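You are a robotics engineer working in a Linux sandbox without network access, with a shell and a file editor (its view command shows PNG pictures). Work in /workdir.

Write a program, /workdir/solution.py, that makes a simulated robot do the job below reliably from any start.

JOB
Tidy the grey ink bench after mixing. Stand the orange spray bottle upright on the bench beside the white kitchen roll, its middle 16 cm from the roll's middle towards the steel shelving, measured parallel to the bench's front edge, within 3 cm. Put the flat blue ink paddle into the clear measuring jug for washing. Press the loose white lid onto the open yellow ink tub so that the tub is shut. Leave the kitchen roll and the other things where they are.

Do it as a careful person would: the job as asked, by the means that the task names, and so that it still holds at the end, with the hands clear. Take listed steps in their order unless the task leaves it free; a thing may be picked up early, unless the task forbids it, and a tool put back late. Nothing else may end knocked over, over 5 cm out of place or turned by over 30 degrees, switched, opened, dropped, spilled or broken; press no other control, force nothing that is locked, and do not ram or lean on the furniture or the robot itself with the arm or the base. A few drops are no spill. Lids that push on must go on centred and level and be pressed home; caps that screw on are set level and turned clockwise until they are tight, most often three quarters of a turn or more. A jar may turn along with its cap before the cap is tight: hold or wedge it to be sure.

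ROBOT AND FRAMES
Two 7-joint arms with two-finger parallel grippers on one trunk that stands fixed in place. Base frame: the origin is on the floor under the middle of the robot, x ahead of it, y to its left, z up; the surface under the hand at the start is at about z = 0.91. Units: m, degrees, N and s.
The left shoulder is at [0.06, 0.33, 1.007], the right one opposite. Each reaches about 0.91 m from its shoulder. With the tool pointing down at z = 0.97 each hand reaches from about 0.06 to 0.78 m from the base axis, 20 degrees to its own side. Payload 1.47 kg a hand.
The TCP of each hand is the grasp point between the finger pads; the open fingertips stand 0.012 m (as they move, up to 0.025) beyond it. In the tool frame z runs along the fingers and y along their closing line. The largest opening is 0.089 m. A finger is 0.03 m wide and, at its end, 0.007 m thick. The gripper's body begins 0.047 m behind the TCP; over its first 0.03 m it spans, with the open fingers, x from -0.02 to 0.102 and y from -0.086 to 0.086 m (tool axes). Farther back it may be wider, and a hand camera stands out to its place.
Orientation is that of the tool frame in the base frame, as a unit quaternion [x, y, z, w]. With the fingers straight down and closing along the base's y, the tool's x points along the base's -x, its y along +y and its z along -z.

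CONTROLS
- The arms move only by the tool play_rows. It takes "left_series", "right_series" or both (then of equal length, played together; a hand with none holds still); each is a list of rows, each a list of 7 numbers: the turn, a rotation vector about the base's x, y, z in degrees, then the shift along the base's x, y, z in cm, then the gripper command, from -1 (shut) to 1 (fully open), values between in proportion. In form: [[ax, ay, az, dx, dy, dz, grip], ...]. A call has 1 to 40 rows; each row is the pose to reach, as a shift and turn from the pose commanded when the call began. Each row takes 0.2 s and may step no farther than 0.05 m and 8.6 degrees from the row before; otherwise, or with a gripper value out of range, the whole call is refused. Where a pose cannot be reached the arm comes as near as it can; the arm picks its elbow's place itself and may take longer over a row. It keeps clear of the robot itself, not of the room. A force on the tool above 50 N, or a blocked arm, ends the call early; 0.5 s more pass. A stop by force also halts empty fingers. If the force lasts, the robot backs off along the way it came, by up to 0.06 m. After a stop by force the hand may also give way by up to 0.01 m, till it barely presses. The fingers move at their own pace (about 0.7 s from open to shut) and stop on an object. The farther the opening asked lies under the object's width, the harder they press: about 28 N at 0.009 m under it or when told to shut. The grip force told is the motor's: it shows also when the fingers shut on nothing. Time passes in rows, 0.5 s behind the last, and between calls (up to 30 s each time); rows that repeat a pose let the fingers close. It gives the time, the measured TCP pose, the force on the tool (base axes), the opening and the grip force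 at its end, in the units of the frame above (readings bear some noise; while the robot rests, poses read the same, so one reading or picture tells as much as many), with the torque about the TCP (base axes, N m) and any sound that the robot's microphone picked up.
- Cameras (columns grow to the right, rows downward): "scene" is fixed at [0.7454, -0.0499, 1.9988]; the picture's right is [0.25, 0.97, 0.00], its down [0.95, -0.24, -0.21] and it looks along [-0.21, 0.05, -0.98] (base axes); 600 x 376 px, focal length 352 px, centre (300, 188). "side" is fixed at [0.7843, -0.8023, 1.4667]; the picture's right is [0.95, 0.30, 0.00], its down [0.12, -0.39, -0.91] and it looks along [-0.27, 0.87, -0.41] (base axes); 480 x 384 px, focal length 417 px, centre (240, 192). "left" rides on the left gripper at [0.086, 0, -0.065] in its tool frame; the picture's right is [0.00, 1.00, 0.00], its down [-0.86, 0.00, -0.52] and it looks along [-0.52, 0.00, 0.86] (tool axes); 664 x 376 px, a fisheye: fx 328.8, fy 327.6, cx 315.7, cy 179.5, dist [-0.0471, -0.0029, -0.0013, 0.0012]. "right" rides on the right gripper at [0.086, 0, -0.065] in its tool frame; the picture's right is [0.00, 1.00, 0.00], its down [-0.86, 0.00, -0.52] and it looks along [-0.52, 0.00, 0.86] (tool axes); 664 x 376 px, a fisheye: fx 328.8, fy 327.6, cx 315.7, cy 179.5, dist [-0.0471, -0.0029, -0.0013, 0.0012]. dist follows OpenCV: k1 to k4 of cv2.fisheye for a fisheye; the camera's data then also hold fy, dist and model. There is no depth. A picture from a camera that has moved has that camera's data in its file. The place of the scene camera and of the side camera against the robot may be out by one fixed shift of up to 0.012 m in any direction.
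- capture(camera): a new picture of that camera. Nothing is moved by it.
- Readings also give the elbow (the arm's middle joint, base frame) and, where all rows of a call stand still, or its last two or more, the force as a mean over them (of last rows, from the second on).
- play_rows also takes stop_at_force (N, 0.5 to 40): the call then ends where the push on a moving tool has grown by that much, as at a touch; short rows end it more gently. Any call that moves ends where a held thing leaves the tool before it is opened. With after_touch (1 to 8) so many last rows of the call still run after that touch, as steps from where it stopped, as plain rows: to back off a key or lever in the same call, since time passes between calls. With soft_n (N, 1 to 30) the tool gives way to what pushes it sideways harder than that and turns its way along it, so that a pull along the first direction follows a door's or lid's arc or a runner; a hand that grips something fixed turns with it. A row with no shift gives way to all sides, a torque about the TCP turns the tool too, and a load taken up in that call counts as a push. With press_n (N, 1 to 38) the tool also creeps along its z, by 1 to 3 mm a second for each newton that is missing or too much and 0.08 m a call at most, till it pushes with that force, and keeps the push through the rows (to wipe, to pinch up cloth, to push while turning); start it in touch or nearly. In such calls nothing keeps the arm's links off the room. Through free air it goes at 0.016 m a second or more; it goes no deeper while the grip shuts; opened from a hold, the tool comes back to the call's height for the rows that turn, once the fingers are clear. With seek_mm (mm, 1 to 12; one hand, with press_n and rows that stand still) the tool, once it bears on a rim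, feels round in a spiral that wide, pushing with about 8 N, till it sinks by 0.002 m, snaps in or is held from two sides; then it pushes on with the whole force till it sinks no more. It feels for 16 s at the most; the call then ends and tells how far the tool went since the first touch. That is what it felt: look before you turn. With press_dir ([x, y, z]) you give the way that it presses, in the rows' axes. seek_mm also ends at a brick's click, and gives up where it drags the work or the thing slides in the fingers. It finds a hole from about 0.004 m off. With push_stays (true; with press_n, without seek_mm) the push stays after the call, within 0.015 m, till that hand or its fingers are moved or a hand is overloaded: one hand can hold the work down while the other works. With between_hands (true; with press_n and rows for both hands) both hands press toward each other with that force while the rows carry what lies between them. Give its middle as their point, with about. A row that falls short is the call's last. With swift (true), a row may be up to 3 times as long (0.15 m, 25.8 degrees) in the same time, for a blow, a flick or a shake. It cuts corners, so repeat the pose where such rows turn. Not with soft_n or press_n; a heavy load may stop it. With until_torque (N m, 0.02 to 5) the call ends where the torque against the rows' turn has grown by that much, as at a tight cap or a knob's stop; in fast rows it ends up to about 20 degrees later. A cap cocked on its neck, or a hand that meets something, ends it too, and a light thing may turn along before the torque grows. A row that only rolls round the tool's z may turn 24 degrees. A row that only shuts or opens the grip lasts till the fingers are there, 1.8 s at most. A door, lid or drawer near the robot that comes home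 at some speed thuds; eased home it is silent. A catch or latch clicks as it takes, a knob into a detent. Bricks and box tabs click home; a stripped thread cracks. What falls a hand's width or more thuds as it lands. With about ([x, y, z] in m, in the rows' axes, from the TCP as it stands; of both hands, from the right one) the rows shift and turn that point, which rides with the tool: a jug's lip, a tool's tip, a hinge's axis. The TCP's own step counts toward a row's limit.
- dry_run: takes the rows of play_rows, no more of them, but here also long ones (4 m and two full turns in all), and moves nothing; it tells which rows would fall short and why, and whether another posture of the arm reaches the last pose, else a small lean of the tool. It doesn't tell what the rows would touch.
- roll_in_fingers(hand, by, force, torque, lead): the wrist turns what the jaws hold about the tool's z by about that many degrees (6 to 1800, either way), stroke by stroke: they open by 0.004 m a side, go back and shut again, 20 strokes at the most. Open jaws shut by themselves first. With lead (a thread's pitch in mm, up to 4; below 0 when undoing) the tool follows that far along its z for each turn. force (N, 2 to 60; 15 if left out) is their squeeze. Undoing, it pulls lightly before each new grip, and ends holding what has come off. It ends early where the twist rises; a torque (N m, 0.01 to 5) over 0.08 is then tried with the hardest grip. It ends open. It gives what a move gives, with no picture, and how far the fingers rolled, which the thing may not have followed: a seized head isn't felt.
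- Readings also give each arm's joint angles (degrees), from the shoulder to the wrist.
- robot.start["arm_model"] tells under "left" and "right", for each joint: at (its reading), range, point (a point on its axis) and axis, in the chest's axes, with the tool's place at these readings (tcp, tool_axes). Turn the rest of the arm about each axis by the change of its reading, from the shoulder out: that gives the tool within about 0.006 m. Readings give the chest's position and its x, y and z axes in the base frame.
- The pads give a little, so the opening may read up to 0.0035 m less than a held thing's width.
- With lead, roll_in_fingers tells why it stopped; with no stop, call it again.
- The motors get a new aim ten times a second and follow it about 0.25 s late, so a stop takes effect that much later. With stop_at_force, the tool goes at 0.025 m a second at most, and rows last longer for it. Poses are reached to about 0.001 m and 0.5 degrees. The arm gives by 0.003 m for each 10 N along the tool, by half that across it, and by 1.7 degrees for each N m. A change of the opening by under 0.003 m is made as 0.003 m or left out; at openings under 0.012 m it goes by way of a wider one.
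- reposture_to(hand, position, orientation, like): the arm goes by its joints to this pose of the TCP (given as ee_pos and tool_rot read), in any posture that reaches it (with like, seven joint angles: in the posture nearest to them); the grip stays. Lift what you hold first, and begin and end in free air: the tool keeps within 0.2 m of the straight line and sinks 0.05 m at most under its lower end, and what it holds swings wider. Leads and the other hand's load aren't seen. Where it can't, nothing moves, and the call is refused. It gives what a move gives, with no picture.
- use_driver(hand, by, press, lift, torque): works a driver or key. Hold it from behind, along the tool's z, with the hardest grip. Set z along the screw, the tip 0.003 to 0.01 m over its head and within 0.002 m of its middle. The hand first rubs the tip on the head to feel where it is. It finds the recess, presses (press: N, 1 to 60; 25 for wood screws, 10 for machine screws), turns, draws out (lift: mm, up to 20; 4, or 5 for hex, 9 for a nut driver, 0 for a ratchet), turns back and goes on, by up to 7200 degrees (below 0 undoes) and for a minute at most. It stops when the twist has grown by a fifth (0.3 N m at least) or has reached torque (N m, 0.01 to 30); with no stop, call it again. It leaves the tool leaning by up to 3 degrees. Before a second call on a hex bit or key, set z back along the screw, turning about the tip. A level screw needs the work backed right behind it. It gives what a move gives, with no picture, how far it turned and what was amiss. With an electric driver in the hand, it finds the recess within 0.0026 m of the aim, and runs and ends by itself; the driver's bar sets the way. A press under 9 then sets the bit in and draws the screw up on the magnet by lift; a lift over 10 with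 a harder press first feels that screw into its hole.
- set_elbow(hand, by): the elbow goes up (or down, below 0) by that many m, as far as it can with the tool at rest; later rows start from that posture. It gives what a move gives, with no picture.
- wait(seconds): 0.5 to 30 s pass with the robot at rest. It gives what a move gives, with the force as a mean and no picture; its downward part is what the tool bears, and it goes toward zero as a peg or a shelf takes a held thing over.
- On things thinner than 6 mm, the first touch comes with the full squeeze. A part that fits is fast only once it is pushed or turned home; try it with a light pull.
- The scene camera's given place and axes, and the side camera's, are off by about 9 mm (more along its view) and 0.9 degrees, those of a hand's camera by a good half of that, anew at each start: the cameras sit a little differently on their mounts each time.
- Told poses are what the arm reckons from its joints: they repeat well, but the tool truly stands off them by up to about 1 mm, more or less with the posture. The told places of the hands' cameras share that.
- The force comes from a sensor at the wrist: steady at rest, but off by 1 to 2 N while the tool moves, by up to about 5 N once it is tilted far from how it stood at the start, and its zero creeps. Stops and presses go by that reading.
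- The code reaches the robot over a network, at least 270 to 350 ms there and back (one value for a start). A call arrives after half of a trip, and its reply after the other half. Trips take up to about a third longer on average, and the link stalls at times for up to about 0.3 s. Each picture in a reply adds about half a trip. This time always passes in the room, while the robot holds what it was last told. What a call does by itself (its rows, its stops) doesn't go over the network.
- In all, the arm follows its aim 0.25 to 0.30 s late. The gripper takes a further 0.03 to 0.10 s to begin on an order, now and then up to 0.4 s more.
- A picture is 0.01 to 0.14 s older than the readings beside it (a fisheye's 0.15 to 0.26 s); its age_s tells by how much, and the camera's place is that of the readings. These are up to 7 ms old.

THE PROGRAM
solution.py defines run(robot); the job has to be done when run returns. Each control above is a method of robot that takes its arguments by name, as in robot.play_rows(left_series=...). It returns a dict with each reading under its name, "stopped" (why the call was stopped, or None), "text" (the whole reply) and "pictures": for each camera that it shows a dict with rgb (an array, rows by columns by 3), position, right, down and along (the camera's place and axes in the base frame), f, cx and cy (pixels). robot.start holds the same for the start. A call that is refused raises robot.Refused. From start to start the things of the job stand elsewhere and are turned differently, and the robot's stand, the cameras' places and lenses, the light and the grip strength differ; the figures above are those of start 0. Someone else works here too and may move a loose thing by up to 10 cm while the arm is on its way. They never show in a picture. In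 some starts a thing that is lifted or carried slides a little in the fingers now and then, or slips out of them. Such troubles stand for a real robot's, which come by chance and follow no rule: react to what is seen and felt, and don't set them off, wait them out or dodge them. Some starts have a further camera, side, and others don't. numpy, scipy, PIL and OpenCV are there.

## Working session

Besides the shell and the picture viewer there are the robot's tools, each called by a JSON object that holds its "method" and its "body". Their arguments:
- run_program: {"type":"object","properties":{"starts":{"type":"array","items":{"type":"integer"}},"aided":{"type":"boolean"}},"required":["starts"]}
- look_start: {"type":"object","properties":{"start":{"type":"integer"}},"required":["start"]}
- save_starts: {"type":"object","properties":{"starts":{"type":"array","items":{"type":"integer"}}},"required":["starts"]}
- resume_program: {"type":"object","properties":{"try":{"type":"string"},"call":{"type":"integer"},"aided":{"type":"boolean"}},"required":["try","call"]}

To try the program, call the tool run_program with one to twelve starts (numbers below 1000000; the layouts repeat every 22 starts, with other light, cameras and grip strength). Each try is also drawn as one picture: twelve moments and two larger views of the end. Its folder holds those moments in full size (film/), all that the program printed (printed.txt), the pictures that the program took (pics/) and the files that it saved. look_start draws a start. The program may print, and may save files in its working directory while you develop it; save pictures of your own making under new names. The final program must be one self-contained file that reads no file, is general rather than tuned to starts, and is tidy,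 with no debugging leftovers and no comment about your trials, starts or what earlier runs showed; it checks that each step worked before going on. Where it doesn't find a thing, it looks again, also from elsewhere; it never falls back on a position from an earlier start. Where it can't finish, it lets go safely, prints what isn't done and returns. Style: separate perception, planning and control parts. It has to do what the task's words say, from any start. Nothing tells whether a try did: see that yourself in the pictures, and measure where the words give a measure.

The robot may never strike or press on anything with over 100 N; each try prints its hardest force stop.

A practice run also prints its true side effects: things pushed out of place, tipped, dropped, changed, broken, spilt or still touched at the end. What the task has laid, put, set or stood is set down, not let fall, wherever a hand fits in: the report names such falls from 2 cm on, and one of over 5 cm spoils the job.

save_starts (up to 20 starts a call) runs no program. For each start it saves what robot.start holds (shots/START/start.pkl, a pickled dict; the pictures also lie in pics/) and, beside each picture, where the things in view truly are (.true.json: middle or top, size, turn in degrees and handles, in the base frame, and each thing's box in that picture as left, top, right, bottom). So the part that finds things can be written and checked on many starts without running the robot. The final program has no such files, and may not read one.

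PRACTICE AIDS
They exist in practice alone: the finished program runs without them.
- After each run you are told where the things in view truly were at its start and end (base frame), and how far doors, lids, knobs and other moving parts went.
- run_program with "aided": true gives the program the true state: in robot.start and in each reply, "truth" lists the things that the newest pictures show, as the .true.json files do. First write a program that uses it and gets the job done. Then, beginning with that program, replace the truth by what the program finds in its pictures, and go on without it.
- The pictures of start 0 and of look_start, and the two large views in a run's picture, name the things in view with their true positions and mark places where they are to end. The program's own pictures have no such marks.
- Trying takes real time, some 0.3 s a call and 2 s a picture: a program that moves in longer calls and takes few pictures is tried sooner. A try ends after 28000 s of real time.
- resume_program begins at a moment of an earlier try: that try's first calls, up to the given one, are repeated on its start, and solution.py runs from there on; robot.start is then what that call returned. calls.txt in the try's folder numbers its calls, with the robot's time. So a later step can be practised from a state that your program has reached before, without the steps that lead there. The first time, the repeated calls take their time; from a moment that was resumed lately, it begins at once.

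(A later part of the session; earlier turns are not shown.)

```bash
cd /workdir; cat src/p4_job.py
```

```text
# =============================================================================
# The job: the three steps, each checked and if need be tried again
# =============================================================================

THINGS = ("bottle", "paddle", "brush", "tub", "roll", "lid", "jug")
STATIONS = (
    (("left", ready_pose("left")), ("right", ready_pose("right"))),
    (("left", reaching((0.58, 0.36, 1.31), 35 * DEG, 15 * DEG)),
     ("right", reaching((0.58, -0.10, 1.31), 48 * DEG, 20 * DEG))),
    (("right", reaching((0.58, -0.32, 1.31), 35 * DEG, -10 * DEG)),
     ("left", reaching((0.58, 0.10, 1.31), 48 * DEG, -20 * DEG))),
    (("left", reaching((0.36, 0.40, 1.31), 30 * DEG, -10 * DEG)),
     ("right", reaching((0.36, 0.0, 1.26), 25 * DEG, 45 * DEG))))
NEEDED_FOR = {"bottle": "roll", "paddle": "jug", "lid": "tub"}
GUARD = 8.0              # a push of so many newtons ends a move close to things
FEELING_REACH = 0.006    # how far from its expected place the tub's rim is felt for


class Worker:
    """Moves the arms about and keeps the scene true; the steps build on this."""

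    def __init__(self, robot):
        self.driver, self.scene = Driver(robot), Scene()
        self.eyes, self.planner = Eyes(self.driver, self.scene), Planner(self.driver, self.scene)
        self.things = self.scene.things
        self.busy, self.carried = (), None    # hands that must stay put, and what they hold

    def go(self, hand, tool, **options):
        self.driver.move({hand: self.planner.route(hand, tool, **options).path})

    def free_hands(self):
        return [hand for hand in HANDS if hand not in self.busy]

    def resting(self):
        return [name for name in THINGS if name in self.things and name != self.carried]

    def stand_aside(self):
        """Take the free hands out of the way, the higher one first."""
        for hand in sorted(self.free_hands(), key=lambda hand: -self.driver.pose(hand)[2, 3]):
            if norm(place_of(self.driver.pose(hand) - aside_pose(hand))) > 0.01:
                self.go(hand, aside_pose(hand), homing=1.0)

    def tour(self):
        """Views of the whole bench from many sides."""
        views = []
        for station in STATIONS:
            for hand, tool in station:
                if hand not in self.busy:
                    with suppress(Setback):
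                        self.go(hand, tool)
            views += self.eyes.look(*self.free_hands())
        with suppress(Setback):
            self.stand_aside()
        return views + self.eyes.look(*self.eyes.fixed)

    def survey(self):
        first = [self.eyes.view(*item) for item in self.driver.robot.start["pictures"].items()]
        views = self.tour()
        self.eyes.learn_room(first + views)
        self.eyes.find(views, THINGS)

    def require(self, *names):
        """Make sure that these things are in the scene, looking for them if they are not."""
        for name in names:
            if name not in self.things:
                self.stand_aside()
                self.eyes.find(self.eyes.look(), [name])
                if name in self.things:
                    self.relocate(name)
        if not all(name in self.things for name in names):
            views = self.tour()
            _, unsure = self.eyes.review(views, self.resting())
            self.eyes.find(views, [name for name in THINGS if name in unsure or name not in self.things])
        for name in names:
            if name not in self.things:
                raise Setback(f"the {name} is nowhere to be seen")

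    def close_views(self, target, distance=0.3, slants=(0.3, 0.6)):
        """Views of a place from nearby, taken with whichever free hand gets there best."""
        views = []
        for slant in slants:
            routes = {}
            for hand in self.free_hands():
                with suppress(Setback):
                    routes[hand] = self.planner.viewpoint(hand, target, distance, slant)
            if routes:
                hand = min(routes, key=lambda hand: routes[hand].cost)
                self.driver.move({hand: routes[hand].path})
                views += self.eyes.look(hand)
        return views

    def relocate(self, name):
        """Look closely at a thing that is in doubt; it is struck out if it isn't there."""
        self.stand_aside()
        views = self.eyes.look(*self.eyes.fixed)
        self.eyes.review(views, [name])
        views += self.close_views(SHAPES[name].middle_at(self.things[name]))
        if self.eyes.review(views, [name])[1]:
            self.eyes.find(views, [name])
        else:
            self.eyes.measure(views, name)
        self.stand_aside()

    def confirm(self, *needed):
        """Check with all cameras that things are where they were thought to be and that
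        the needed ones show. Gives the views, unless something has been moved."""
        views, before = self.eyes.look(), dict(self.things)
        moved, unsure = self.eyes.review(views, self.resting())
        for name in moved + [name for name in unsure if name in needed]:
            self.relocate(name)
        for name, was in before.items():
            if name not in self.things or has_moved(name, was, self.things[name]):
                raise Setback(f"the {name} is not where it was")
        return views


class Hold(NamedTuple):
    """What a hand holds and how, and from where it was taken."""
    name: str
    hand: str
    grasp: np.ndarray
    origin: np.ndarray


class Carrier:
    """Takes the bottle or the paddle one stage nearer to where it belongs."""

    def __init__(self, worker):
        self.worker, self.driver, self.eyes = worker, worker.driver, worker.eyes
        self.things, self.transfers = worker.things, Transfers(worker.planner)
        self.hold = None

    def advance(self, name):
        try:
            self.worker.require(name, NEEDED_FOR[name])
            destinations = self.transfers.destinations(name) if self.hold else self.pick(name)
            self.place(destinations, NEEDED_FOR[name])
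        finally:
            self.follow_load()

    def pick(self, name):
        """Take a thing up; gives the destinations with which that was planned."""
        self.worker.stand_aside()
        _, hand, grasp, path, destinations = self.transfers.plan(name)
        self.driver.grip(hand, APPROACH_OPENING[name])
        self.driver.move({hand: path})
        self.worker.busy = (hand,)
        try:
            self.reach(hand, name, grasp)
        except Setback:
            self.transfers.failures.append((name, hand, grasp))
            self.withdraw(hand, name)
            raise
        self.hold = Hold(name, hand, inverse(self.things[name]) @ self.driver.pose(hand),
                         self.things[name])
        self.worker.carried = name
        self.driver.play({hand: shifted(self.driver.pose(hand), lift_for(name, self.worker.scene))}, 0.2)
        return destinations

    def reach(self, hand, name, grasp):
        """Close in on a thing, correcting by what the hand's camera shows, and grip it."""
        self.eyes.measure(self.worker.confirm(name), name)
        for distance in (BACK_OFF / 2, 0.0):
            self.driver.move({hand: backed(self.things[name] @ grasp, distance)}, 0.15,
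                             stop_at_force=GUARD)
            if self.eyes.measure(self.eyes.look(hand), name) is False:
                raise Setback(f"the {name} is no longer before the fingers")
        self.driver.grip(hand, 0.0)
        if abs(self.driver.opening(hand) - held_width(name, grasp)) > 0.008:
            raise Setback(f"the fingers did not close on the {name} as they should")

    def withdraw(self, hand, name):
        self.driver.grip(hand, APPROACH_OPENING[name])
        self.hold, self.worker.busy, self.worker.carried = None, (), None
        self.driver.play({hand: backed(self.driver.pose(hand), BACK_OFF)}, 0.15, stop_at_force=GUARD)

    def follow_load(self):
        """Move what is held along in the scene, or strike it out if it has slipped away."""
        if self.hold:
            name, hand, grasp, _ = self.hold
            tool = self.driver.pose(hand)
            self.things[name] = tool @ inverse(grasp)
            if self.driver.opening(hand) < 0.006:
                del self.things[name]
                self.hold, self.worker.busy, self.worker.carried = None, (), None
                inward = unit(self.driver.arms[hand].shoulder - place_of(tool))
                self.driver.play({hand: shifted(tool, 0.07 * Z + 0.02 * inward)}, 0.25,
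                                 stop_at_force=GUARD)
                raise Setback(f"the {name} has slipped out of the fingers")

    def regard(self, views=None):
        """Update how the thing sits in the fingers; gives the thing's pose."""
        self.follow_load()
        name, hand, grasp, _ = self.hold
        views = views or self.eyes.look(hand, *self.eyes.fixed)
        self.hold = self.hold._replace(grasp=self.eyes.grasp_seen(views, hand, name, grasp))
        self.follow_load()
        return self.things[name]

    def place(self, destinations, *needed):
        self.regard()
        name, hand, planned, _ = self.hold
        way, goal = self.transfers.way_to_place(hand, name, planned, destinations)
        self.driver.move({hand: way.path}, 0.6)
        self.follow_load()
        self.regard(self.worker.confirm(*needed))
        if displacement(name, inverse(planned), inverse(self.hold.grasp)) > 0.02:
            raise Setback(f"the {name} has shifted in the fingers")
        self.lower(goal)
        self.withdraw(hand, name)

    def lower(self, goal):
        """Set the thing down from above, and take it up again unless it rests as planned."""
        name, hand, grasp, _ = self.hold
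        tool = goal @ grasp
        above = shifted(tool, (self.driver.pose(hand) - tool)[2, 3] * Z)
        self.driver.move({hand: above}, 0.3)
        if name == "bottle":
            rests = self.driver.touch(hand, tool) and displacement(name, goal, self.regard()) < 0.012
        else:
            self.driver.touch(hand, tool, beyond=0.004)
            self.follow_load()
            rests = displacement(name, goal, self.things[name]) < 0.015
        if not rests:
            self.driver.move({hand: above}, 0.25)
            raise Setback(f"the {name} did not come to rest as planned")

    def let_go(self):
        """Put what is still held back where it came from, or else down where it is."""
        if self.hold:
            with suppress(Setback):
                self.place([options(self.hold.origin)])
        if self.hold:
            name, hand, _, _ = self.hold
            self.driver.touch(hand, at_height(self.driver.pose(hand), 0.02))
            self.follow_load()
            self.withdraw(hand, name)


class Closer:
    """Brings the lid onto the tub and presses it home."""

    def __init__(self, worker):
        self.worker, self.driver, self.eyes = worker, worker.driver, worker.eyes
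        self.things, self.lidding = worker.things, Lidding(worker.planner)
        self.pressed = self.home = False

    def advance(self, _):
        self.worker.require("lid", "tub")
        self.worker.stand_aside()
        if self.centred() and not self.pressed:
            self.press()
            return
        clamp = self.lidding.clamp()
        slide = place_of(clamp.lid - self.things["lid"])
        if norm(slide) > 0.001:
            self.slide(slide)
        else:
            self.bring(clamp)

    def centred(self):
        lid, tub = self.things["lid"], self.things["tub"]
        return raised(lid) and norm(place_of(lid - tub)[:2]) < 0.005

    def push_down(self, forces, slide=0 * Z):
        """Push on the lid's middle with shut fingers, with one force after the other
        until it snaps; gives the height down to which the fingertips came."""
        top = place_of(self.things["lid"]) + LID_HEIGHT * Z
        hand, tools = self.lidding.best_finger(top, top + slide)
        self.driver.grip(hand, 0.0)
        self.driver.move({hand: self.lidding.way_to_finger(hand, tools, slide)})
        self.worker.busy, snaps = (hand,), self.driver.snaps
        try:
            self.worker.confirm("lid")
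            if not self.driver.touch(hand, shifted(self.driver.pose(hand), -0.05 * Z)):
                raise Setback("the fingers did not meet the lid")
            for force in forces:
                if self.driver.snaps == snaps:
                    self.driver.press(hand, force, slide)
            return self.driver.pose(hand)[2, 3] - fingertip_reach(0) - BENCH
        finally:
            self.worker.busy = ()
            self.driver.move({hand: shifted(self.driver.pose(hand), 0.06 * Z)}, 0.4)

    def slide(self, slide):
        self.push_down([6.0], slide)
        self.things["lid"] = shifted(self.things["lid"], slide)

    def press(self):
        snaps = self.driver.snaps
        height = self.push_down([24.0, 34.0])
        self.pressed = True
        self.home = self.driver.snaps > snaps or height < LID_SEAT + LID_HEIGHT - 0.0005
        if not self.home:
            raise Setback("the lid did not snap home")
        self.things["lid"] = at_height(self.things["lid"], LID_SEAT)

    def spread(self, lid, rise=0.0, pace=0.15, **options):
        """Bring both hands to just outside the edge of a lid."""
        self.driver.span = WIDE
        self.driver.move({hand: clamp_pose(hand, shifted(lid, rise * Z), WIDE) for hand in HANDS},
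                         pace, **options)

    def bring(self, clamp):
        for hand in HANDS:
            self.driver.grip(hand, CLAMP_OPENING)
            self.driver.move({hand: self.lidding.way_to_clamp(hand, clamp)})
        self.worker.busy, self.driver.span = HANDS, WIDE
        self.pressed = self.home = False
        try:
            self.take(clamp)
            self.deliver(clamp)
        finally:
            self.let_go()

    def take(self, clamp):
        self.eyes.measure(self.worker.confirm("lid"), "lid")
        lid = pose(place_of(self.things["lid"]), axes_of(clamp.lid))
        self.spread(lid, 0.09)
        self.spread(lid, stop_at_force=GUARD)
        if self.eyes.check(self.eyes.look(*HANDS), "lid", lid)[1] < 0.8 * SURE["lid"]:
            raise Setback("the lid is no longer between the hands")
        self.driver.tare()
        self.driver.carry(lid, 0.06, CLAMP_RADIUS)
        self.worker.carried = "lid"
        self.tighten()

    def tighten(self):
        """Close in on the lid until the hands squeeze it firmly."""
        for _ in range(7):
            self.things["lid"] = self.driver.clamped()[0]
            if self.driver.squeeze() > 0.75 * SQUEEZE:
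                return
            self.driver.carry(self.things["lid"])
        del self.things["lid"]
        raise Setback("the hands do not hold the lid")

    def carry(self, goal, pace):
        for _ in range(3):
            arrived = self.driver.carry(goal, pace)
            self.tighten()
            if arrived:
                return
        raise Setback("the lid cannot be carried on")

    def carry_to(self, place):
        """Take the lid at carrying height to above a place."""
        self.carry(at_height(self.driver.clamped()[0], CARRY_HEIGHT), 0.3)
        self.carry(at_height(place, CARRY_HEIGHT), 0.4)

    def deliver(self, clamp):
        """Lay the lid on the tub, following that if it is moved; else take the lid back."""
        origin = self.driver.clamped()[0]
        for _ in range(3):
            known = self.things["tub"]
            self.carry_to(pose(place_of(known), axes_of(clamp.tub)))
            views, lid = self.eyes.look(), self.things.pop("lid")
            for view in views:
                view.hide(SHAPES["lid"], lid)
            in_place = self.eyes.measure(views, "tub")
            lost = not in_place and self.eyes.review(views, ["tub"])[1]
            self.things["lid"] = lid
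            if in_place:
                # Half hidden under the lid, the tub is seen less exactly than before.
                if displacement("tub", known, self.things["tub"]) < FEELING_REACH:
                    self.things["tub"] = known
                if self.seat(pose(place_of(self.things["tub"]), axes_of(clamp.tub))):
                    return
            else:
                clamp = not lost and self.lidding.onward()
                if not clamp:
                    break
        self.carry_to(origin)
        self.carry(origin, 0.2)
        del self.things["tub"]
        raise Setback("the tub is not where it was")

    def seat(self, tub):
        """Try the lid here and there, in widening rings, until it sinks over the rim;
        tells whether it then rests on the tub."""
        rings = [circle(6 * ring) * FEELING_REACH * ring / 4 for ring in (1, 2, 3, 4)]
        for offset in np.vstack([0 * X, *rings]):
            place = shifted(tub, offset)
            self.carry(at_height(place, TUB_HEIGHT + 0.004), 0.1)
            hanging = self.driver.borne()
            if not self.catches(place, hanging, (0.003, 0.0045)):
                self.things["tub"] = place
                return self.catches(place, hanging, (0.006, 0.0075, 0.009, 0.011))
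        return False

    def catches(self, place, hanging, depths):
        """Let the lid down step by step below the rim's level, until something bears it."""
        for depth in depths:
            self.carry(at_height(place, TUB_HEIGHT - depth), 0.05)
            if self.driver.borne() - hanging > 2.0:
                return True
        return False

    def let_go(self):
        """Open the clamp and draw the hands up out of it."""
        if self.worker.busy:
            self.worker.busy, self.worker.carried = (), None
            lid = self.driver.clamped()[0]
            self.driver.carry(lid, 0.1, WIDE)
            self.spread(lid, 0.08, 0.4)


class Job:
    """Goes through the steps in their order and tells what is left undone."""

    ROUNDS, PASSES = 10, 3

    def __init__(self, robot):
        self.worker, self.refused = Worker(robot), robot.Refused
        self.things = self.worker.things
        self.carrier, self.closer = Carrier(self.worker), Closer(self.worker)
        self.steps = {
            "bottle": (self.carrier, self.bottle_stands, "stand the bottle beside the roll"),
            "paddle": (self.carrier, self.paddle_is_in, "put the paddle into the jug"),
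            "lid": (self.closer, self.tub_is_shut, "press the lid onto the tub")}

    def bottle_stands(self):
        bottle = self.things["bottle"]
        return (bottle[2, 0] > np.cos(10 * DEG)
                and norm(place_of(bottle) - bottle_goal(self.worker.scene)) < 0.022)

    def paddle_is_in(self):
        ends = transform(self.things["paddle"], PADDLE_HALF * np.array([X, -X]))
        ends = seen_from(self.things["jug"], ends)
        low, high = ends[np.argsort(ends[:, 2])]
        return norm(low[:2]) < JUG_RADIUS and low[2] < 0.04 and high[2] > JUG_HEIGHT

    def tub_is_shut(self):
        return self.closer.home and self.worker.scene.covered()

    def is_done(self, name):
        return {name, NEEDED_FOR[name]} <= set(self.worker.resting()) and self.steps[name][1]()

    def attempt(self, action, *arguments):
        try:
            action(*arguments)
        except (Setback, self.refused) as setback:
            print(f"Setback: {setback}.")

    def look_over(self, name):
        if name in self.things:
            self.worker.relocate(name)
        self.worker.require(name, NEEDED_FOR[name])

    def work_on(self, name):
        doer = self.steps[name][0]
        for _ in range(self.ROUNDS):
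            if self.is_done(name):
                return
            self.attempt(doer.advance, name)
            if not self.worker.busy:
                self.attempt(self.look_over, name)
        self.attempt(doer.let_go)

    def run(self):
        self.worker.survey()
        for _ in range(self.PASSES):
            for name in self.steps:
                self.work_on(name)
            self.attempt(self.worker.stand_aside)
            self.attempt(self.worker.confirm, *NEEDED_FOR, *NEEDED_FOR.values())
            undone = [words for name, (_, _, words) in self.steps.items() if not self.is_done(name)]
            if not undone:
                break
        print("Not done: " + "; ".join(undone) if undone else "The bench is tidy.")


def run(robot):
    Job(robot).run()
```

```bash
cd /workdir; cat src/p2a_paths.py src/p2b_places.py
```

```text
# =============================================================================
# Planning: paths, grasps and places, rated on a model of the whole robot
# =============================================================================

BLOCKED = 1000.0
TRAITS = 15
EASY_POSTURE = np.array([0, -46, 0, 115, 0, 69, 0]) * DEG


def reaching(position, tilt, yaw=0.0):
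    """Tool pose with the fingers raised forward from straight down, camera on top."""
    return pose(position, about(Z, yaw) @ about(Y, -tilt) @ axes_from(-Z, X))


def ready_pose(hand):
    return reaching((0.40, 0.33 * SIDE[hand], 1.31), 42 * DEG)


def aside_pose(hand):
    return reaching((0.30, 0.45 * SIDE[hand], 1.36), 50 * DEG, -20 * DEG * SIDE[hand])


def blend(start, end, share, long_way=False):
    """Orientations (n, k, 3, 3) between two: the tool's axis swings over by the
    shortest way while the tool twists about it, the short or the long way round."""
    normal = np.cross(start[..., 2], end[..., 2])
    angle = np.arctan2(norm(normal), (start[..., 2] * end[..., 2]).sum(-1))
    swing = unit(normal) * angle[..., None]
    rest = (rotation(swing) @ start).swapaxes(-1, -2) @ end
    twist = np.arctan2(rest[..., 1, 0], rest[..., 0, 0])
    twist = twist - 2 * np.pi * np.sign(twist) * long_way
    swung = rotation(swing[..., None, :] * share[..., None]) @ start[..., None, :, :]
    return swung @ about(Z, twist[..., None] * share)


def line(start, end, steps=4):
    """Straight paths (..., steps, 4, 4) that begin one step after the start."""
    share = np.arange(1, steps + 1) / steps
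    first, last = place_of(start)[..., None, :], place_of(end)[..., None, :]
    return pose(first + (last - first) * share[:, None],
                blend(axes_of(start), axes_of(end), share))


def curves(start, ends, traits, steps=22):
    """An arched path from the start to each of the ends. Its shape follows from a row of
    TRAITS numbers, which are meant to be drawn from a normal distribution."""
    bulges, bow, shares = np.split(traits, (6, 9), 1)
    spread, early, late, begin, finish, way_round = ndtr(shares).T[..., None]
    time = np.arange(1, steps + 1) / steps
    share = (time + (1 - np.cos(np.pi * time)) / 2)[:, None] / 2
    first, last = place_of(start), place_of(ends)
    inner = [first + (last - first) * along + spread * (0.12 * Z + 0.11 * bulge) for along, bulge
             in ((0.4 * early, bulges[:, :3]), (0.2 + 0.75 * late, bulges[:, 3:]))]
    weights = (1 - share) ** (3, 2, 1, 0) * share ** (0, 1, 2, 3) * (1, 3, 3, 1)
    places = weights @ np.stack([np.broadcast_to(first, last.shape), *inner, last], 1)
    begin, finish = 0.35 * spread * begin, 0.35 * spread * finish
    turned = np.clip((share.T - begin) / (1 - begin - finish), 0, 1)
    axes = blend(axes_of(start), axes_of(ends), turned, way_round[:, 0] < 0.3)
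    return pose(places, rotation((0.3 * spread * bow)[:, None] * np.sin(np.pi * share)) @ axes)


class Leg(NamedTuple):
    """A stretch of motion, as alternative tool paths (n, k, 4, 4)."""
    paths: np.ndarray
    opening: float
    skip: tuple = ()          # things that are no obstacle to it
    load: np.ndarray = None   # balls round what is carried, in the tool frame
    low: bool = False         # the fingers are meant to come down to the bench
    alone: bool = False       # the other arm will not stand where it is now


class Stance(NamedTuple):
    """How an arm stands."""
    tool: np.ndarray
    joints: np.ndarray
    opening: float


class Route(NamedTuple):
    """A path, which of the ends it leads to, its cost and the joints when all is done."""
    path: np.ndarray
    index: int
    cost: float
    joints: np.ndarray


class Planner:
    """Finds motions for one arm at a time, given the scene and the robot's state."""

    def __init__(self, state, scene):
        self.state, self.scene, self.arms = state, scene, state.arms
        self.random = np.random.default_rng(0)

    def body(self, hand, joints, leg):
        """Centres (n, k, m, 3) and radii of the balls round the arm and its load."""
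        centres, radii = self.arms[hand].balls(joints.reshape(-1, 7), leg.opening)
        centres = centres.reshape(joints.shape[:2] + (-1, 3))
        if leg.load is not None:
            centres = np.concatenate([centres, transform(leg.paths, leg.load[:, :3])], 2)
            radii = np.r_[radii, leg.load[:, 3]]
        return centres, radii

    def gaps(self, centres, radii, leg, other_arm):
        """The room (n, k) round a body at each step of its paths."""
        first_link = len(hand_balls(0))
        gaps = self.scene.distance(centres, leg.skip)
        above = centres[..., 2] - BENCH
        above[..., first_link:first_link + 2] = 1.0
        if leg.low:
            fingers = above[..., :FINGER_BALLS]
            fingers[fingers > radii[:FINGER_BALLS] - 0.001] = 1.0
        gaps = np.minimum(np.minimum(gaps, above), norm(centres[..., :2]) - 0.06) - radii
        gaps = gaps.min(-1)
        if other_arm is not None:
            other, sizes = other_arm
            for i in range(FINGER_BALLS - 4, len(sizes)):
                apart = norm(centres - other[..., i, None, :]) - radii - sizes[i]
                gaps = np.minimum(gaps, apart.min(-1) - 0.005)
        return gaps

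    def strain(self, hand, start, joints, misses):
        """Cost of joint paths: their length, and nearness to limits and singularities."""
        low, high = self.arms[hand].limits
        margin = np.minimum(joints - low, high - joints)
        margin[..., 3] = np.minimum(joints[..., 3] - 15 * DEG, 162 * DEG - joints[..., 3])
        margin = margin.min((1, 2))
        start = np.broadcast_to(start, joints[:, 0].shape)[:, None]
        steps = np.diff(joints, axis=1, prepend=start)
        straight_wrist = np.exp(-(joints[..., 5] / (12 * DEG)) ** 2).mean(1)
        twisted = (joints[:, -1, [2, 4]] ** 2).sum(1)
        cost = (0.08 * norm(steps).sum(1) + 0.3 * (steps ** 2).sum(2).max(1) + 0.1 * twisted
                + straight_wrist + np.exp(-np.maximum(margin, 0) / (8 * DEG)))
        return cost + BLOCKED * ((misses.max(1) > 0.002) | (margin < 3 * DEG))

    def rate(self, hand, start, leg, least=0.0):
        """End postures and costs of a leg's paths; less room than least blocks one."""
        joints, misses = self.arms[hand].follow(start, leg.paths)
        cost = self.strain(hand, start, joints, misses)
        able = cost < BLOCKED
        if able.any():
            leg = leg._replace(paths=leg.paths[able])
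            centres, radii = self.body(hand, joints[able], leg)
            other = None if leg.alone else self.state.balls(OTHER[hand])
            gaps = self.gaps(centres, radii, leg, other)
            tight = np.exp(-np.maximum(gaps, 0) / 0.012)
            cost[able] += 1.5 * (tight.max(1) + tight.mean(1)) + 8 * tight.max(1) ** 4
            cost[able] += BLOCKED * (gaps.min(1) < least)
            if leg.load is not None:
                cost[able] += self.hazard(centres[:, :, -len(leg.load):], leg)
        return joints[:, -1], cost

    def hazard(self, load, leg):
        """Cost of carrying things high, over other things, over the ink or off the bench."""
        height = load[..., 2].min(2) - BENCH
        outside = np.maximum(0.05 - self.scene.inset(load.mean(2)), 0)
        below = load * (1, 1, 0) + (BENCH + 0.03) * Z
        room = (self.scene.distance(below, leg.skip) - leg.load[:, 3]).min(2)
        cost = 8 * height + 40 * outside + 6 * expit(-room / 0.01)
        if "tub" in self.scene.things:
            from_ink = norm((load - place_of(self.scene.things["tub"]))[..., :2]).min(2)
            cost += 40 * np.maximum(TUB_RADIUS + 0.03 - from_ink, 0)
        return cost.mean(1)

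    def plausible(self, hand, tools, opening, skip=()):
        """Which tool poses are roughly in reach and leave the gripper itself free."""
        balls = hand_balls(opening)
        wrists = place_of(backed(tools, 0.247))
        able = (norm(wrists - self.arms[hand].shoulder) < 0.73) & (wrists[:, 2] > BENCH + 0.04)
        leg = Leg(tools[able, None], opening, skip, low=True)
        able[able] = self.gaps(transform(leg.paths, balls[:, :3]), balls[:, 3], leg, None)[:, 0] > 0
        return able

    def postures(self, hand, tools):
        """The joints with which the arm would come to tool poses from its ready pose."""
        return self.arms[hand].follow(EASY_POSTURE, line(ready_pose(hand), tools, 7))[0][:, -1]

    def stance(self, hand):
        return Stance(self.state.pose(hand), self.state.joints(hand), self.state.opening(hand))

    def room_at(self, hand, stance, leg):
        leg = leg._replace(paths=stance.tool[None, None])
        centres, radii = self.body(hand, stance.joints[None, None], leg)
        return self.gaps(centres, radii, leg, self.state.balls(OTHER[hand])).min()

    def route(self, hand, ends, skip=(), load=None, then=(), costs=0.0, tries=160,
              stance=None, homing=0.0, polish=0):
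        """The best path through free air to one of the ends, from a stance or from where
        the arm is. The legs in then, which hold one path for each end, must be possible
        after it. Homing is how much it matters that the arm ends in an easy posture, and
        polish how many times the best paths are varied in search of better ones."""
        ends, stance = ends.reshape(-1, 4, 4), stance or self.stance(hand)
        leg = Leg(None, stance.opening, skip, load)
        least = min(self.room_at(hand, stance, leg) - 0.002, 0.003)

        def best_of(chosen, traits):
            paths = curves(stance.tool, ends[chosen], traits)
            joints, cost = self.rate(hand, stance.joints, leg._replace(paths=paths), least)
            cost += np.broadcast_to(costs, len(ends))[chosen] + homing * norm(joints - EASY_POSTURE)
            for later in then:
                later = later._replace(paths=later.paths.reshape(len(ends), -1, 4, 4)[chosen])
                joints, more = self.rate(hand, joints, later)
                cost += more
            order = np.argsort(cost)[:8]
            best = order[0]
            return Route(paths[best], chosen[best], cost[best], joints[best]), chosen[order], traits[order]

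        for count in (tries, 3 * tries):
            route, chosen, traits = best_of(np.arange(count) % len(ends),
                                            self.random.normal(size=(count, TRAITS)))
            if route.cost < BLOCKED:
                for _ in range(polish):
                    changes = self.random.normal(size=(16, *traits.shape)) * np.linspace(0, 0.8, 16)[:, None, None]
                    route, chosen, traits = best_of(np.tile(chosen, 16), np.vstack(traits + changes))
                return route
        raise Setback(f"there is no free way for the {hand} hand")

    def viewpoint(self, hand, target, distance, slant):
        """A path to where the hand's camera has a free look at a target, from about
        that distance; slant is how far from straight above it may well look."""
        count = 120
        lean = self.random.normal(0, slant, (count, 3)) * (1, 1, 0)
        eyes = target + unit(Z + lean) * distance * self.random.uniform(0.9, 1.5, (count, 1))
        cameras = pose(eyes, axes_from(target - eyes, about(Z, self.random.uniform(-4, 1, count)) @ X))
        tools = cameras @ pose(axes=about(X, -0.12)) @ inverse(CAMERA_IN_TOOL)
        centres, radii = self.state.balls(OTHER[hand])
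        sight = np.linspace(eyes, target, 12)[:-2]
        hidden = (norm(sight[..., None, :] - centres) - radii).min((0, 2)) < 0.03
        hidden |= self.scene.distance(sight[:-2]).min(0) < 0.0
        costs = 0.5 * norm(lean) / slant + 2 * norm(eyes - target) / distance + 5 * hidden
        return self.route(hand, tools, costs=costs, tries=3 * count)


# ----- Picking and placing the bottle and the paddle -----

BACK_OFF = 0.07
LIFT = np.array([-0.012, 0.0, 0.045])    # a little inwards, which spares a stretched arm
APPROACH_OPENING = {"bottle": OPEN, "paddle": 0.052}
BOTTLE_FROM_ROLL = np.array([0.0, -0.16, 0.0])
# Closing line, distance from the foot, depth and cost. The bottle balances at 0.085 m.
BOTTLE_GRIPS = ((Z, 0.085, -0.012, 0.0), (Y, 0.085, 0.003, 0.35), (Y, 0.085, 0.0, 0.5),
                (Y, 0.085, -0.005, 3.5), (Y, 0.073, -0.002, 8.0))


class Options(NamedTuple):
    """Alternative poses, each with a cost and the offset from which it is approached."""
    poses: np.ndarray
    costs: np.ndarray
    rises: np.ndarray

    def take(self, index):
        return Options(*(part[index] for part in self))

    def best(self, count, extra=0.0):
        """The cheapest few that stay possible with these extra costs, which are added."""
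        costs = self.costs + extra
        order = np.argsort(costs)[:count]
        return self._replace(costs=costs).take(order[costs[order] < BLOCKED])


def options(poses, costs=0.0, rise=LIFT):
    poses = np.reshape(poses, (-1, 4, 4))
    return Options(poses, np.zeros(len(poses)) + costs, np.tile(rise, (len(poses), 1)))


def grasp_axes(across, tilt, face, roll):
    """Tool axes that close across a thing and lean towards its x by a tilt."""
    along = face * np.cross(X, across) * np.cos(tilt) + X * np.sin(tilt)
    return axes_from(along, np.cross(roll * across, along))


def grasps_of(name):
    """Tool poses in a thing's frame at which the fingers can take it."""
    grasps, costs, ways = [], [], list(itertools.product((-1, 1), (-1, 1)))
    for tilt, (face, roll) in itertools.product(np.arange(-35, 56, 5) * DEG, ways):
        if name == "bottle":
            for across, x, depth, cost in BOTTLE_GRIPS:
                middle = x * X + face * np.cross(X, across) * depth
                grasps.append(pose(middle, grasp_axes(across, tilt, face, roll)))
                costs.append(0.5 * tilt ** 2 + cost)
        else:
            for x in (-0.098, -0.082, -0.02):
                tip = x * X - face * (0.015 * abs(np.sin(tilt)) - 0.0043) * Z
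                grasps.append(backed(pose(tip, grasp_axes(Y, tilt, face, roll)),
                                     fingertip_reach(HANDLE_WIDTH)))
                costs.append(1.2 * tilt ** 2 - 3 * x)
    body = hand_balls(APPROACH_OPENING[name])[FINGER_BALLS:]
    grasps = options(grasps, costs)
    room = (SHAPES[name].distance(transform(grasps.poses, body[:, :3])) - body[:, 3]).min(1)
    return grasps.best(len(room), np.exp(-np.maximum(room, 0) / 0.004) + BLOCKED * (room < 0.002))


def held_width(name, grasp):
    """The opening that a grasp on a thing should give."""
    if name == "paddle":
        return HANDLE_WIDTH
    return np.hypot(BOTTLE_WIDTH * grasp[1, 1], BOTTLE_DEPTH * grasp[2, 1])


def room_for(name, poses, scene, skip=()):
    balls = LOAD_BALLS[name]
    return (scene.distance(transform(poses, balls[:, :3]), (name, *skip)) - balls[:, 3]).min(-1)


def crowding(room, scale):
    return 3 * np.exp(-np.maximum(room, 0) / scale) + BLOCKED * (room < 0.002)


def lift_for(name, scene):
    """The least lift that frees a thing from its neighbours."""
    lifts = LIFT + np.arange(0, 0.1, 0.015)[:, None] * Z
    room = room_for(name, shifted(scene.things[name], lifts), scene)
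    return lifts[np.minimum(room, 0.004).argmax()]


def bottle_goal(scene):
    return place_of(scene.things["roll"]) + BOTTLE_FROM_ROLL


def goals_of(name, scene):
    """The poses in which a thing counts as put away."""
    headings = about(Z, np.arange(0, 360, 15) * DEG)
    if name == "bottle":
        offsets = np.repeat(np.vstack([0 * X, 0.011 * circle(4)]), len(headings), 0)
        upright = np.tile(headings, (5, 1, 1)) @ axes_of(RESTS[name][-1])
        poses = pose(bottle_goal(scene) + offsets, upright) @ pose(-SHAPES[name].middle[1] / 2 * Y)
        room = room_for(name, poses, scene)
        return options(poses, 150 * norm(offsets) + crowding(room, 0.006), 0.05 * Z).best(120)
    lean = pose(axes=about(Y, 63 * DEG)) @ FACES
    tips = pose(place_of(scene.things["jug"]), headings) @ pose((0.026, 0, JUG_FLOOR + 0.001))
    poses = (tips[:, None] @ lean @ pose(-PADDLE_HALF * X)).reshape(-1, 4, 4)
    costs = crowding(room_for(name, poses, scene, skip=("jug",)), 0.01)
    if "tub" in scene.things:
        handle_ends = place_of(poses @ pose(-PADDLE_HALF * X))
        apart = norm((handle_ends - place_of(scene.things["tub"]))[:, :2])
        costs += 25 * np.maximum(0.24 - apart, 0)
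    return options(poses, costs, (JUG_HEIGHT + 0.02) * Z).best(48)


def spots_for(name, scene, random, count=500):
    """Free places where a thing can be laid down in between."""
    places = grid(((scene.front, 0.74), (-0.32, 0.5)), 0.008, BENCH).reshape(-1, 3)
    places = places[scene.distance(places + 0.005 * Z, (name,)) > 0.03]
    places = random.choice(places, 60 * count)
    poses = (pose(places, about(Z, random.uniform(-np.pi, np.pi, len(places))))
             @ pose(-SHAPES[name].middle[0] * X) @ random.choice(LYING[name], len(places)))
    inset = scene.inset(transform(poses, LOAD_BALLS[name][:, :3])).min(1) - 0.03
    room = np.minimum(room_for(name, poses, scene), inset)
    detour = norm(places - place_of(scene.things[name]))
    spots = options(poses, crowding(room, 0.015) + 2 * detour)
    return spots.take(np.flatnonzero(room > 0.01)[:count])


class Transfer(NamedTuple):
    """With which hand and grasp a thing is taken, the path to it and where it may go."""
    cost: float
    hand: str
    grasp: np.ndarray
    path: np.ndarray
    destinations: tuple


class Transfers:
    """Chooses hand, grasp and destination for a thing. Where no grasp serves both for
    picking it up and for its goal, it goes by way of a spot where it is taken anew."""

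    RELAY_COST = 7.0

    def __init__(self, planner):
        self.planner, self.scene = planner, planner.scene
        self.failures = []    # thing, hand and grasp of each try that came to nothing

    def legs(self, name, tools, rises):
        """The straight ways out of grasping poses: back along the fingers, and up."""
        skip = (name,)
        return [Leg(np.concatenate([tools[:, None], line(tools, ends, 3)], 1),
                    APPROACH_OPENING[name], skip, low=True)
                for ends in (backed(tools, BACK_OFF), shifted(tools, rises))]

    def visits(self, hand, name, grasps, places):
        """Costs (grasps, places) of the hand holding the thing at each of the places."""
        tools = (places.poses[None] @ grasps.poses[:, None]).reshape(-1, 4, 4)
        rises = np.tile(places.rises, (len(grasps.poses), 1))
        costs = np.full(len(tools), BLOCKED)
        likely = np.flatnonzero(self.planner.plausible(hand, tools, APPROACH_OPENING[name], (name,)))
        if len(likely):
            joints = self.planner.postures(hand, tools[likely])
            costs[likely] = sum(self.planner.rate(hand, joints, leg._replace(alone=True))[1]
                                for leg in self.legs(name, tools[likely], rises[likely])) / 2
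            costs[costs >= BLOCKED / 2] = BLOCKED
        return costs.reshape(len(grasps.poses), len(places.poses))

    def destinations(self, name):
        """The goals, the spots from which one more transfer reaches a goal, and any other
        spots, each with the cost of what is then still to do."""
        goals, grasps = goals_of(name, self.scene), grasps_of(name)
        spots = spots_for(name, self.scene, self.planner.random)
        onward = np.full(len(spots.poses), BLOCKED)
        for hand in HANDS:
            arriving = (self.visits(hand, name, grasps, goals) + goals.costs).min(1, initial=BLOCKED)
            last = grasps.best(24, arriving)
            leaving = self.visits(hand, name, last, spots) + last.costs[:, None]
            onward = np.minimum(onward, leaving.min(0, initial=BLOCKED))
        remote = 40 * np.abs(SHAPES[name].middle_at(spots.poses)[:, 0] - 0.5)
        return (goals, spots.best(200, onward + self.RELAY_COST),
                spots.best(100, remote + 3 * self.RELAY_COST))

    def grasps(self, name, hand):
        """The grasps on a thing, those dearer that are like one that has failed."""
        grasps = grasps_of(name)
        alike = [norm(rotation_vector(axes_of(inverse(failed) @ grasps.poses))) < 12 * DEG
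                 for *which, failed in self.failures if which == [name, hand]]
        return grasps._replace(costs=grasps.costs + 2 * np.sum(alike, 0))

    def picks(self, name, destinations):
        """Promising hands and grasps on the thing where it is now, with the grasps' costs."""
        here, choices = options(self.scene.things[name], rise=lift_for(name, self.scene)), []
        places = Options(*map(np.concatenate, zip(*destinations)))
        for hand in HANDS:
            grasps = self.grasps(name, hand)
            usable = grasps.best(40, self.visits(hand, name, grasps, here)[:, 0])
            for grasp in map(usable.take, np.arange(len(usable.poses))[:, None]):
                onward = (self.visits(hand, name, grasp, places) + places.costs).min(initial=BLOCKED)
                choices.append((grasp.costs[0] + onward, hand, grasp.poses[0], grasp.costs[0]))
        choices.sort(key=lambda choice: choice[0])
        return [choice for cost, *choice in choices[:24] if cost < BLOCKED]

    def plan(self, name):
        """The best transfer among those that were thought through to their end."""
        destinations, transfers = self.destinations(name), []
        for hand, grasp, cost in self.picks(name, destinations):
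            if len(transfers) < 6:
                with suppress(Setback):
                    way, lifted = self.way_to_pick(hand, name, grasp)
                    onward, _ = self.way_to_place(hand, name, grasp, destinations, lifted)
                    cost += way.cost + onward.cost
                    transfers.append(Transfer(cost, hand, grasp, way.path, destinations))
        if not transfers:
            raise Setback(f"neither hand can take the {name}")
        return min(transfers, key=lambda transfer: transfer.cost)

    def way_to_pick(self, hand, name, grasp):
        """The route to just before a grasp, and the arm's stance once the thing is lifted."""
        tool = self.scene.things[name] @ grasp
        back, up = self.legs(name, tool[None], lift_for(name, self.scene))
        stance = self.planner.stance(hand)._replace(opening=APPROACH_OPENING[name])
        way = self.planner.route(hand, back.paths[:, -1], stance=stance,
                                 then=(back._replace(paths=back.paths[:, ::-1]), up))
        return way, Stance(up.paths[0, -1], way.joints, held_width(name, grasp))

    def way_to_place(self, hand, name, grasp, destinations, stance=None):
        """The route with the thing to above a place, and that place. The destinations
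        are groups of places, the better kinds first."""
        balls = LOAD_BALLS[name]
        load = np.c_[seen_from(grasp, balls[:, :3]), balls[:, 3]]
        ways = []
        for places in destinations:
            places = places.best(10, self.visits(hand, name, options(grasp), places)[0])
            if len(places.poses) and not any(way.cost < 3 * places.costs[0] for way, _ in ways):
                back, up = self.legs(name, places.poses @ grasp, places.rises)
                with suppress(Setback):
                    way = self.planner.route(hand, up.paths[:, -1], (name,), load, tries=300,
                                             then=(up._replace(paths=up.paths[:, ::-1]), back),
                                             costs=2 * places.costs, stance=stance,
                                             polish=1 if stance else 5)
                    ways.append((way, places.poses[way.index]))
        if not ways:
            raise Setback(f"there is nowhere to put the {name} as it is held")
        return min(ways, key=lambda choice: choice[0].cost)
```

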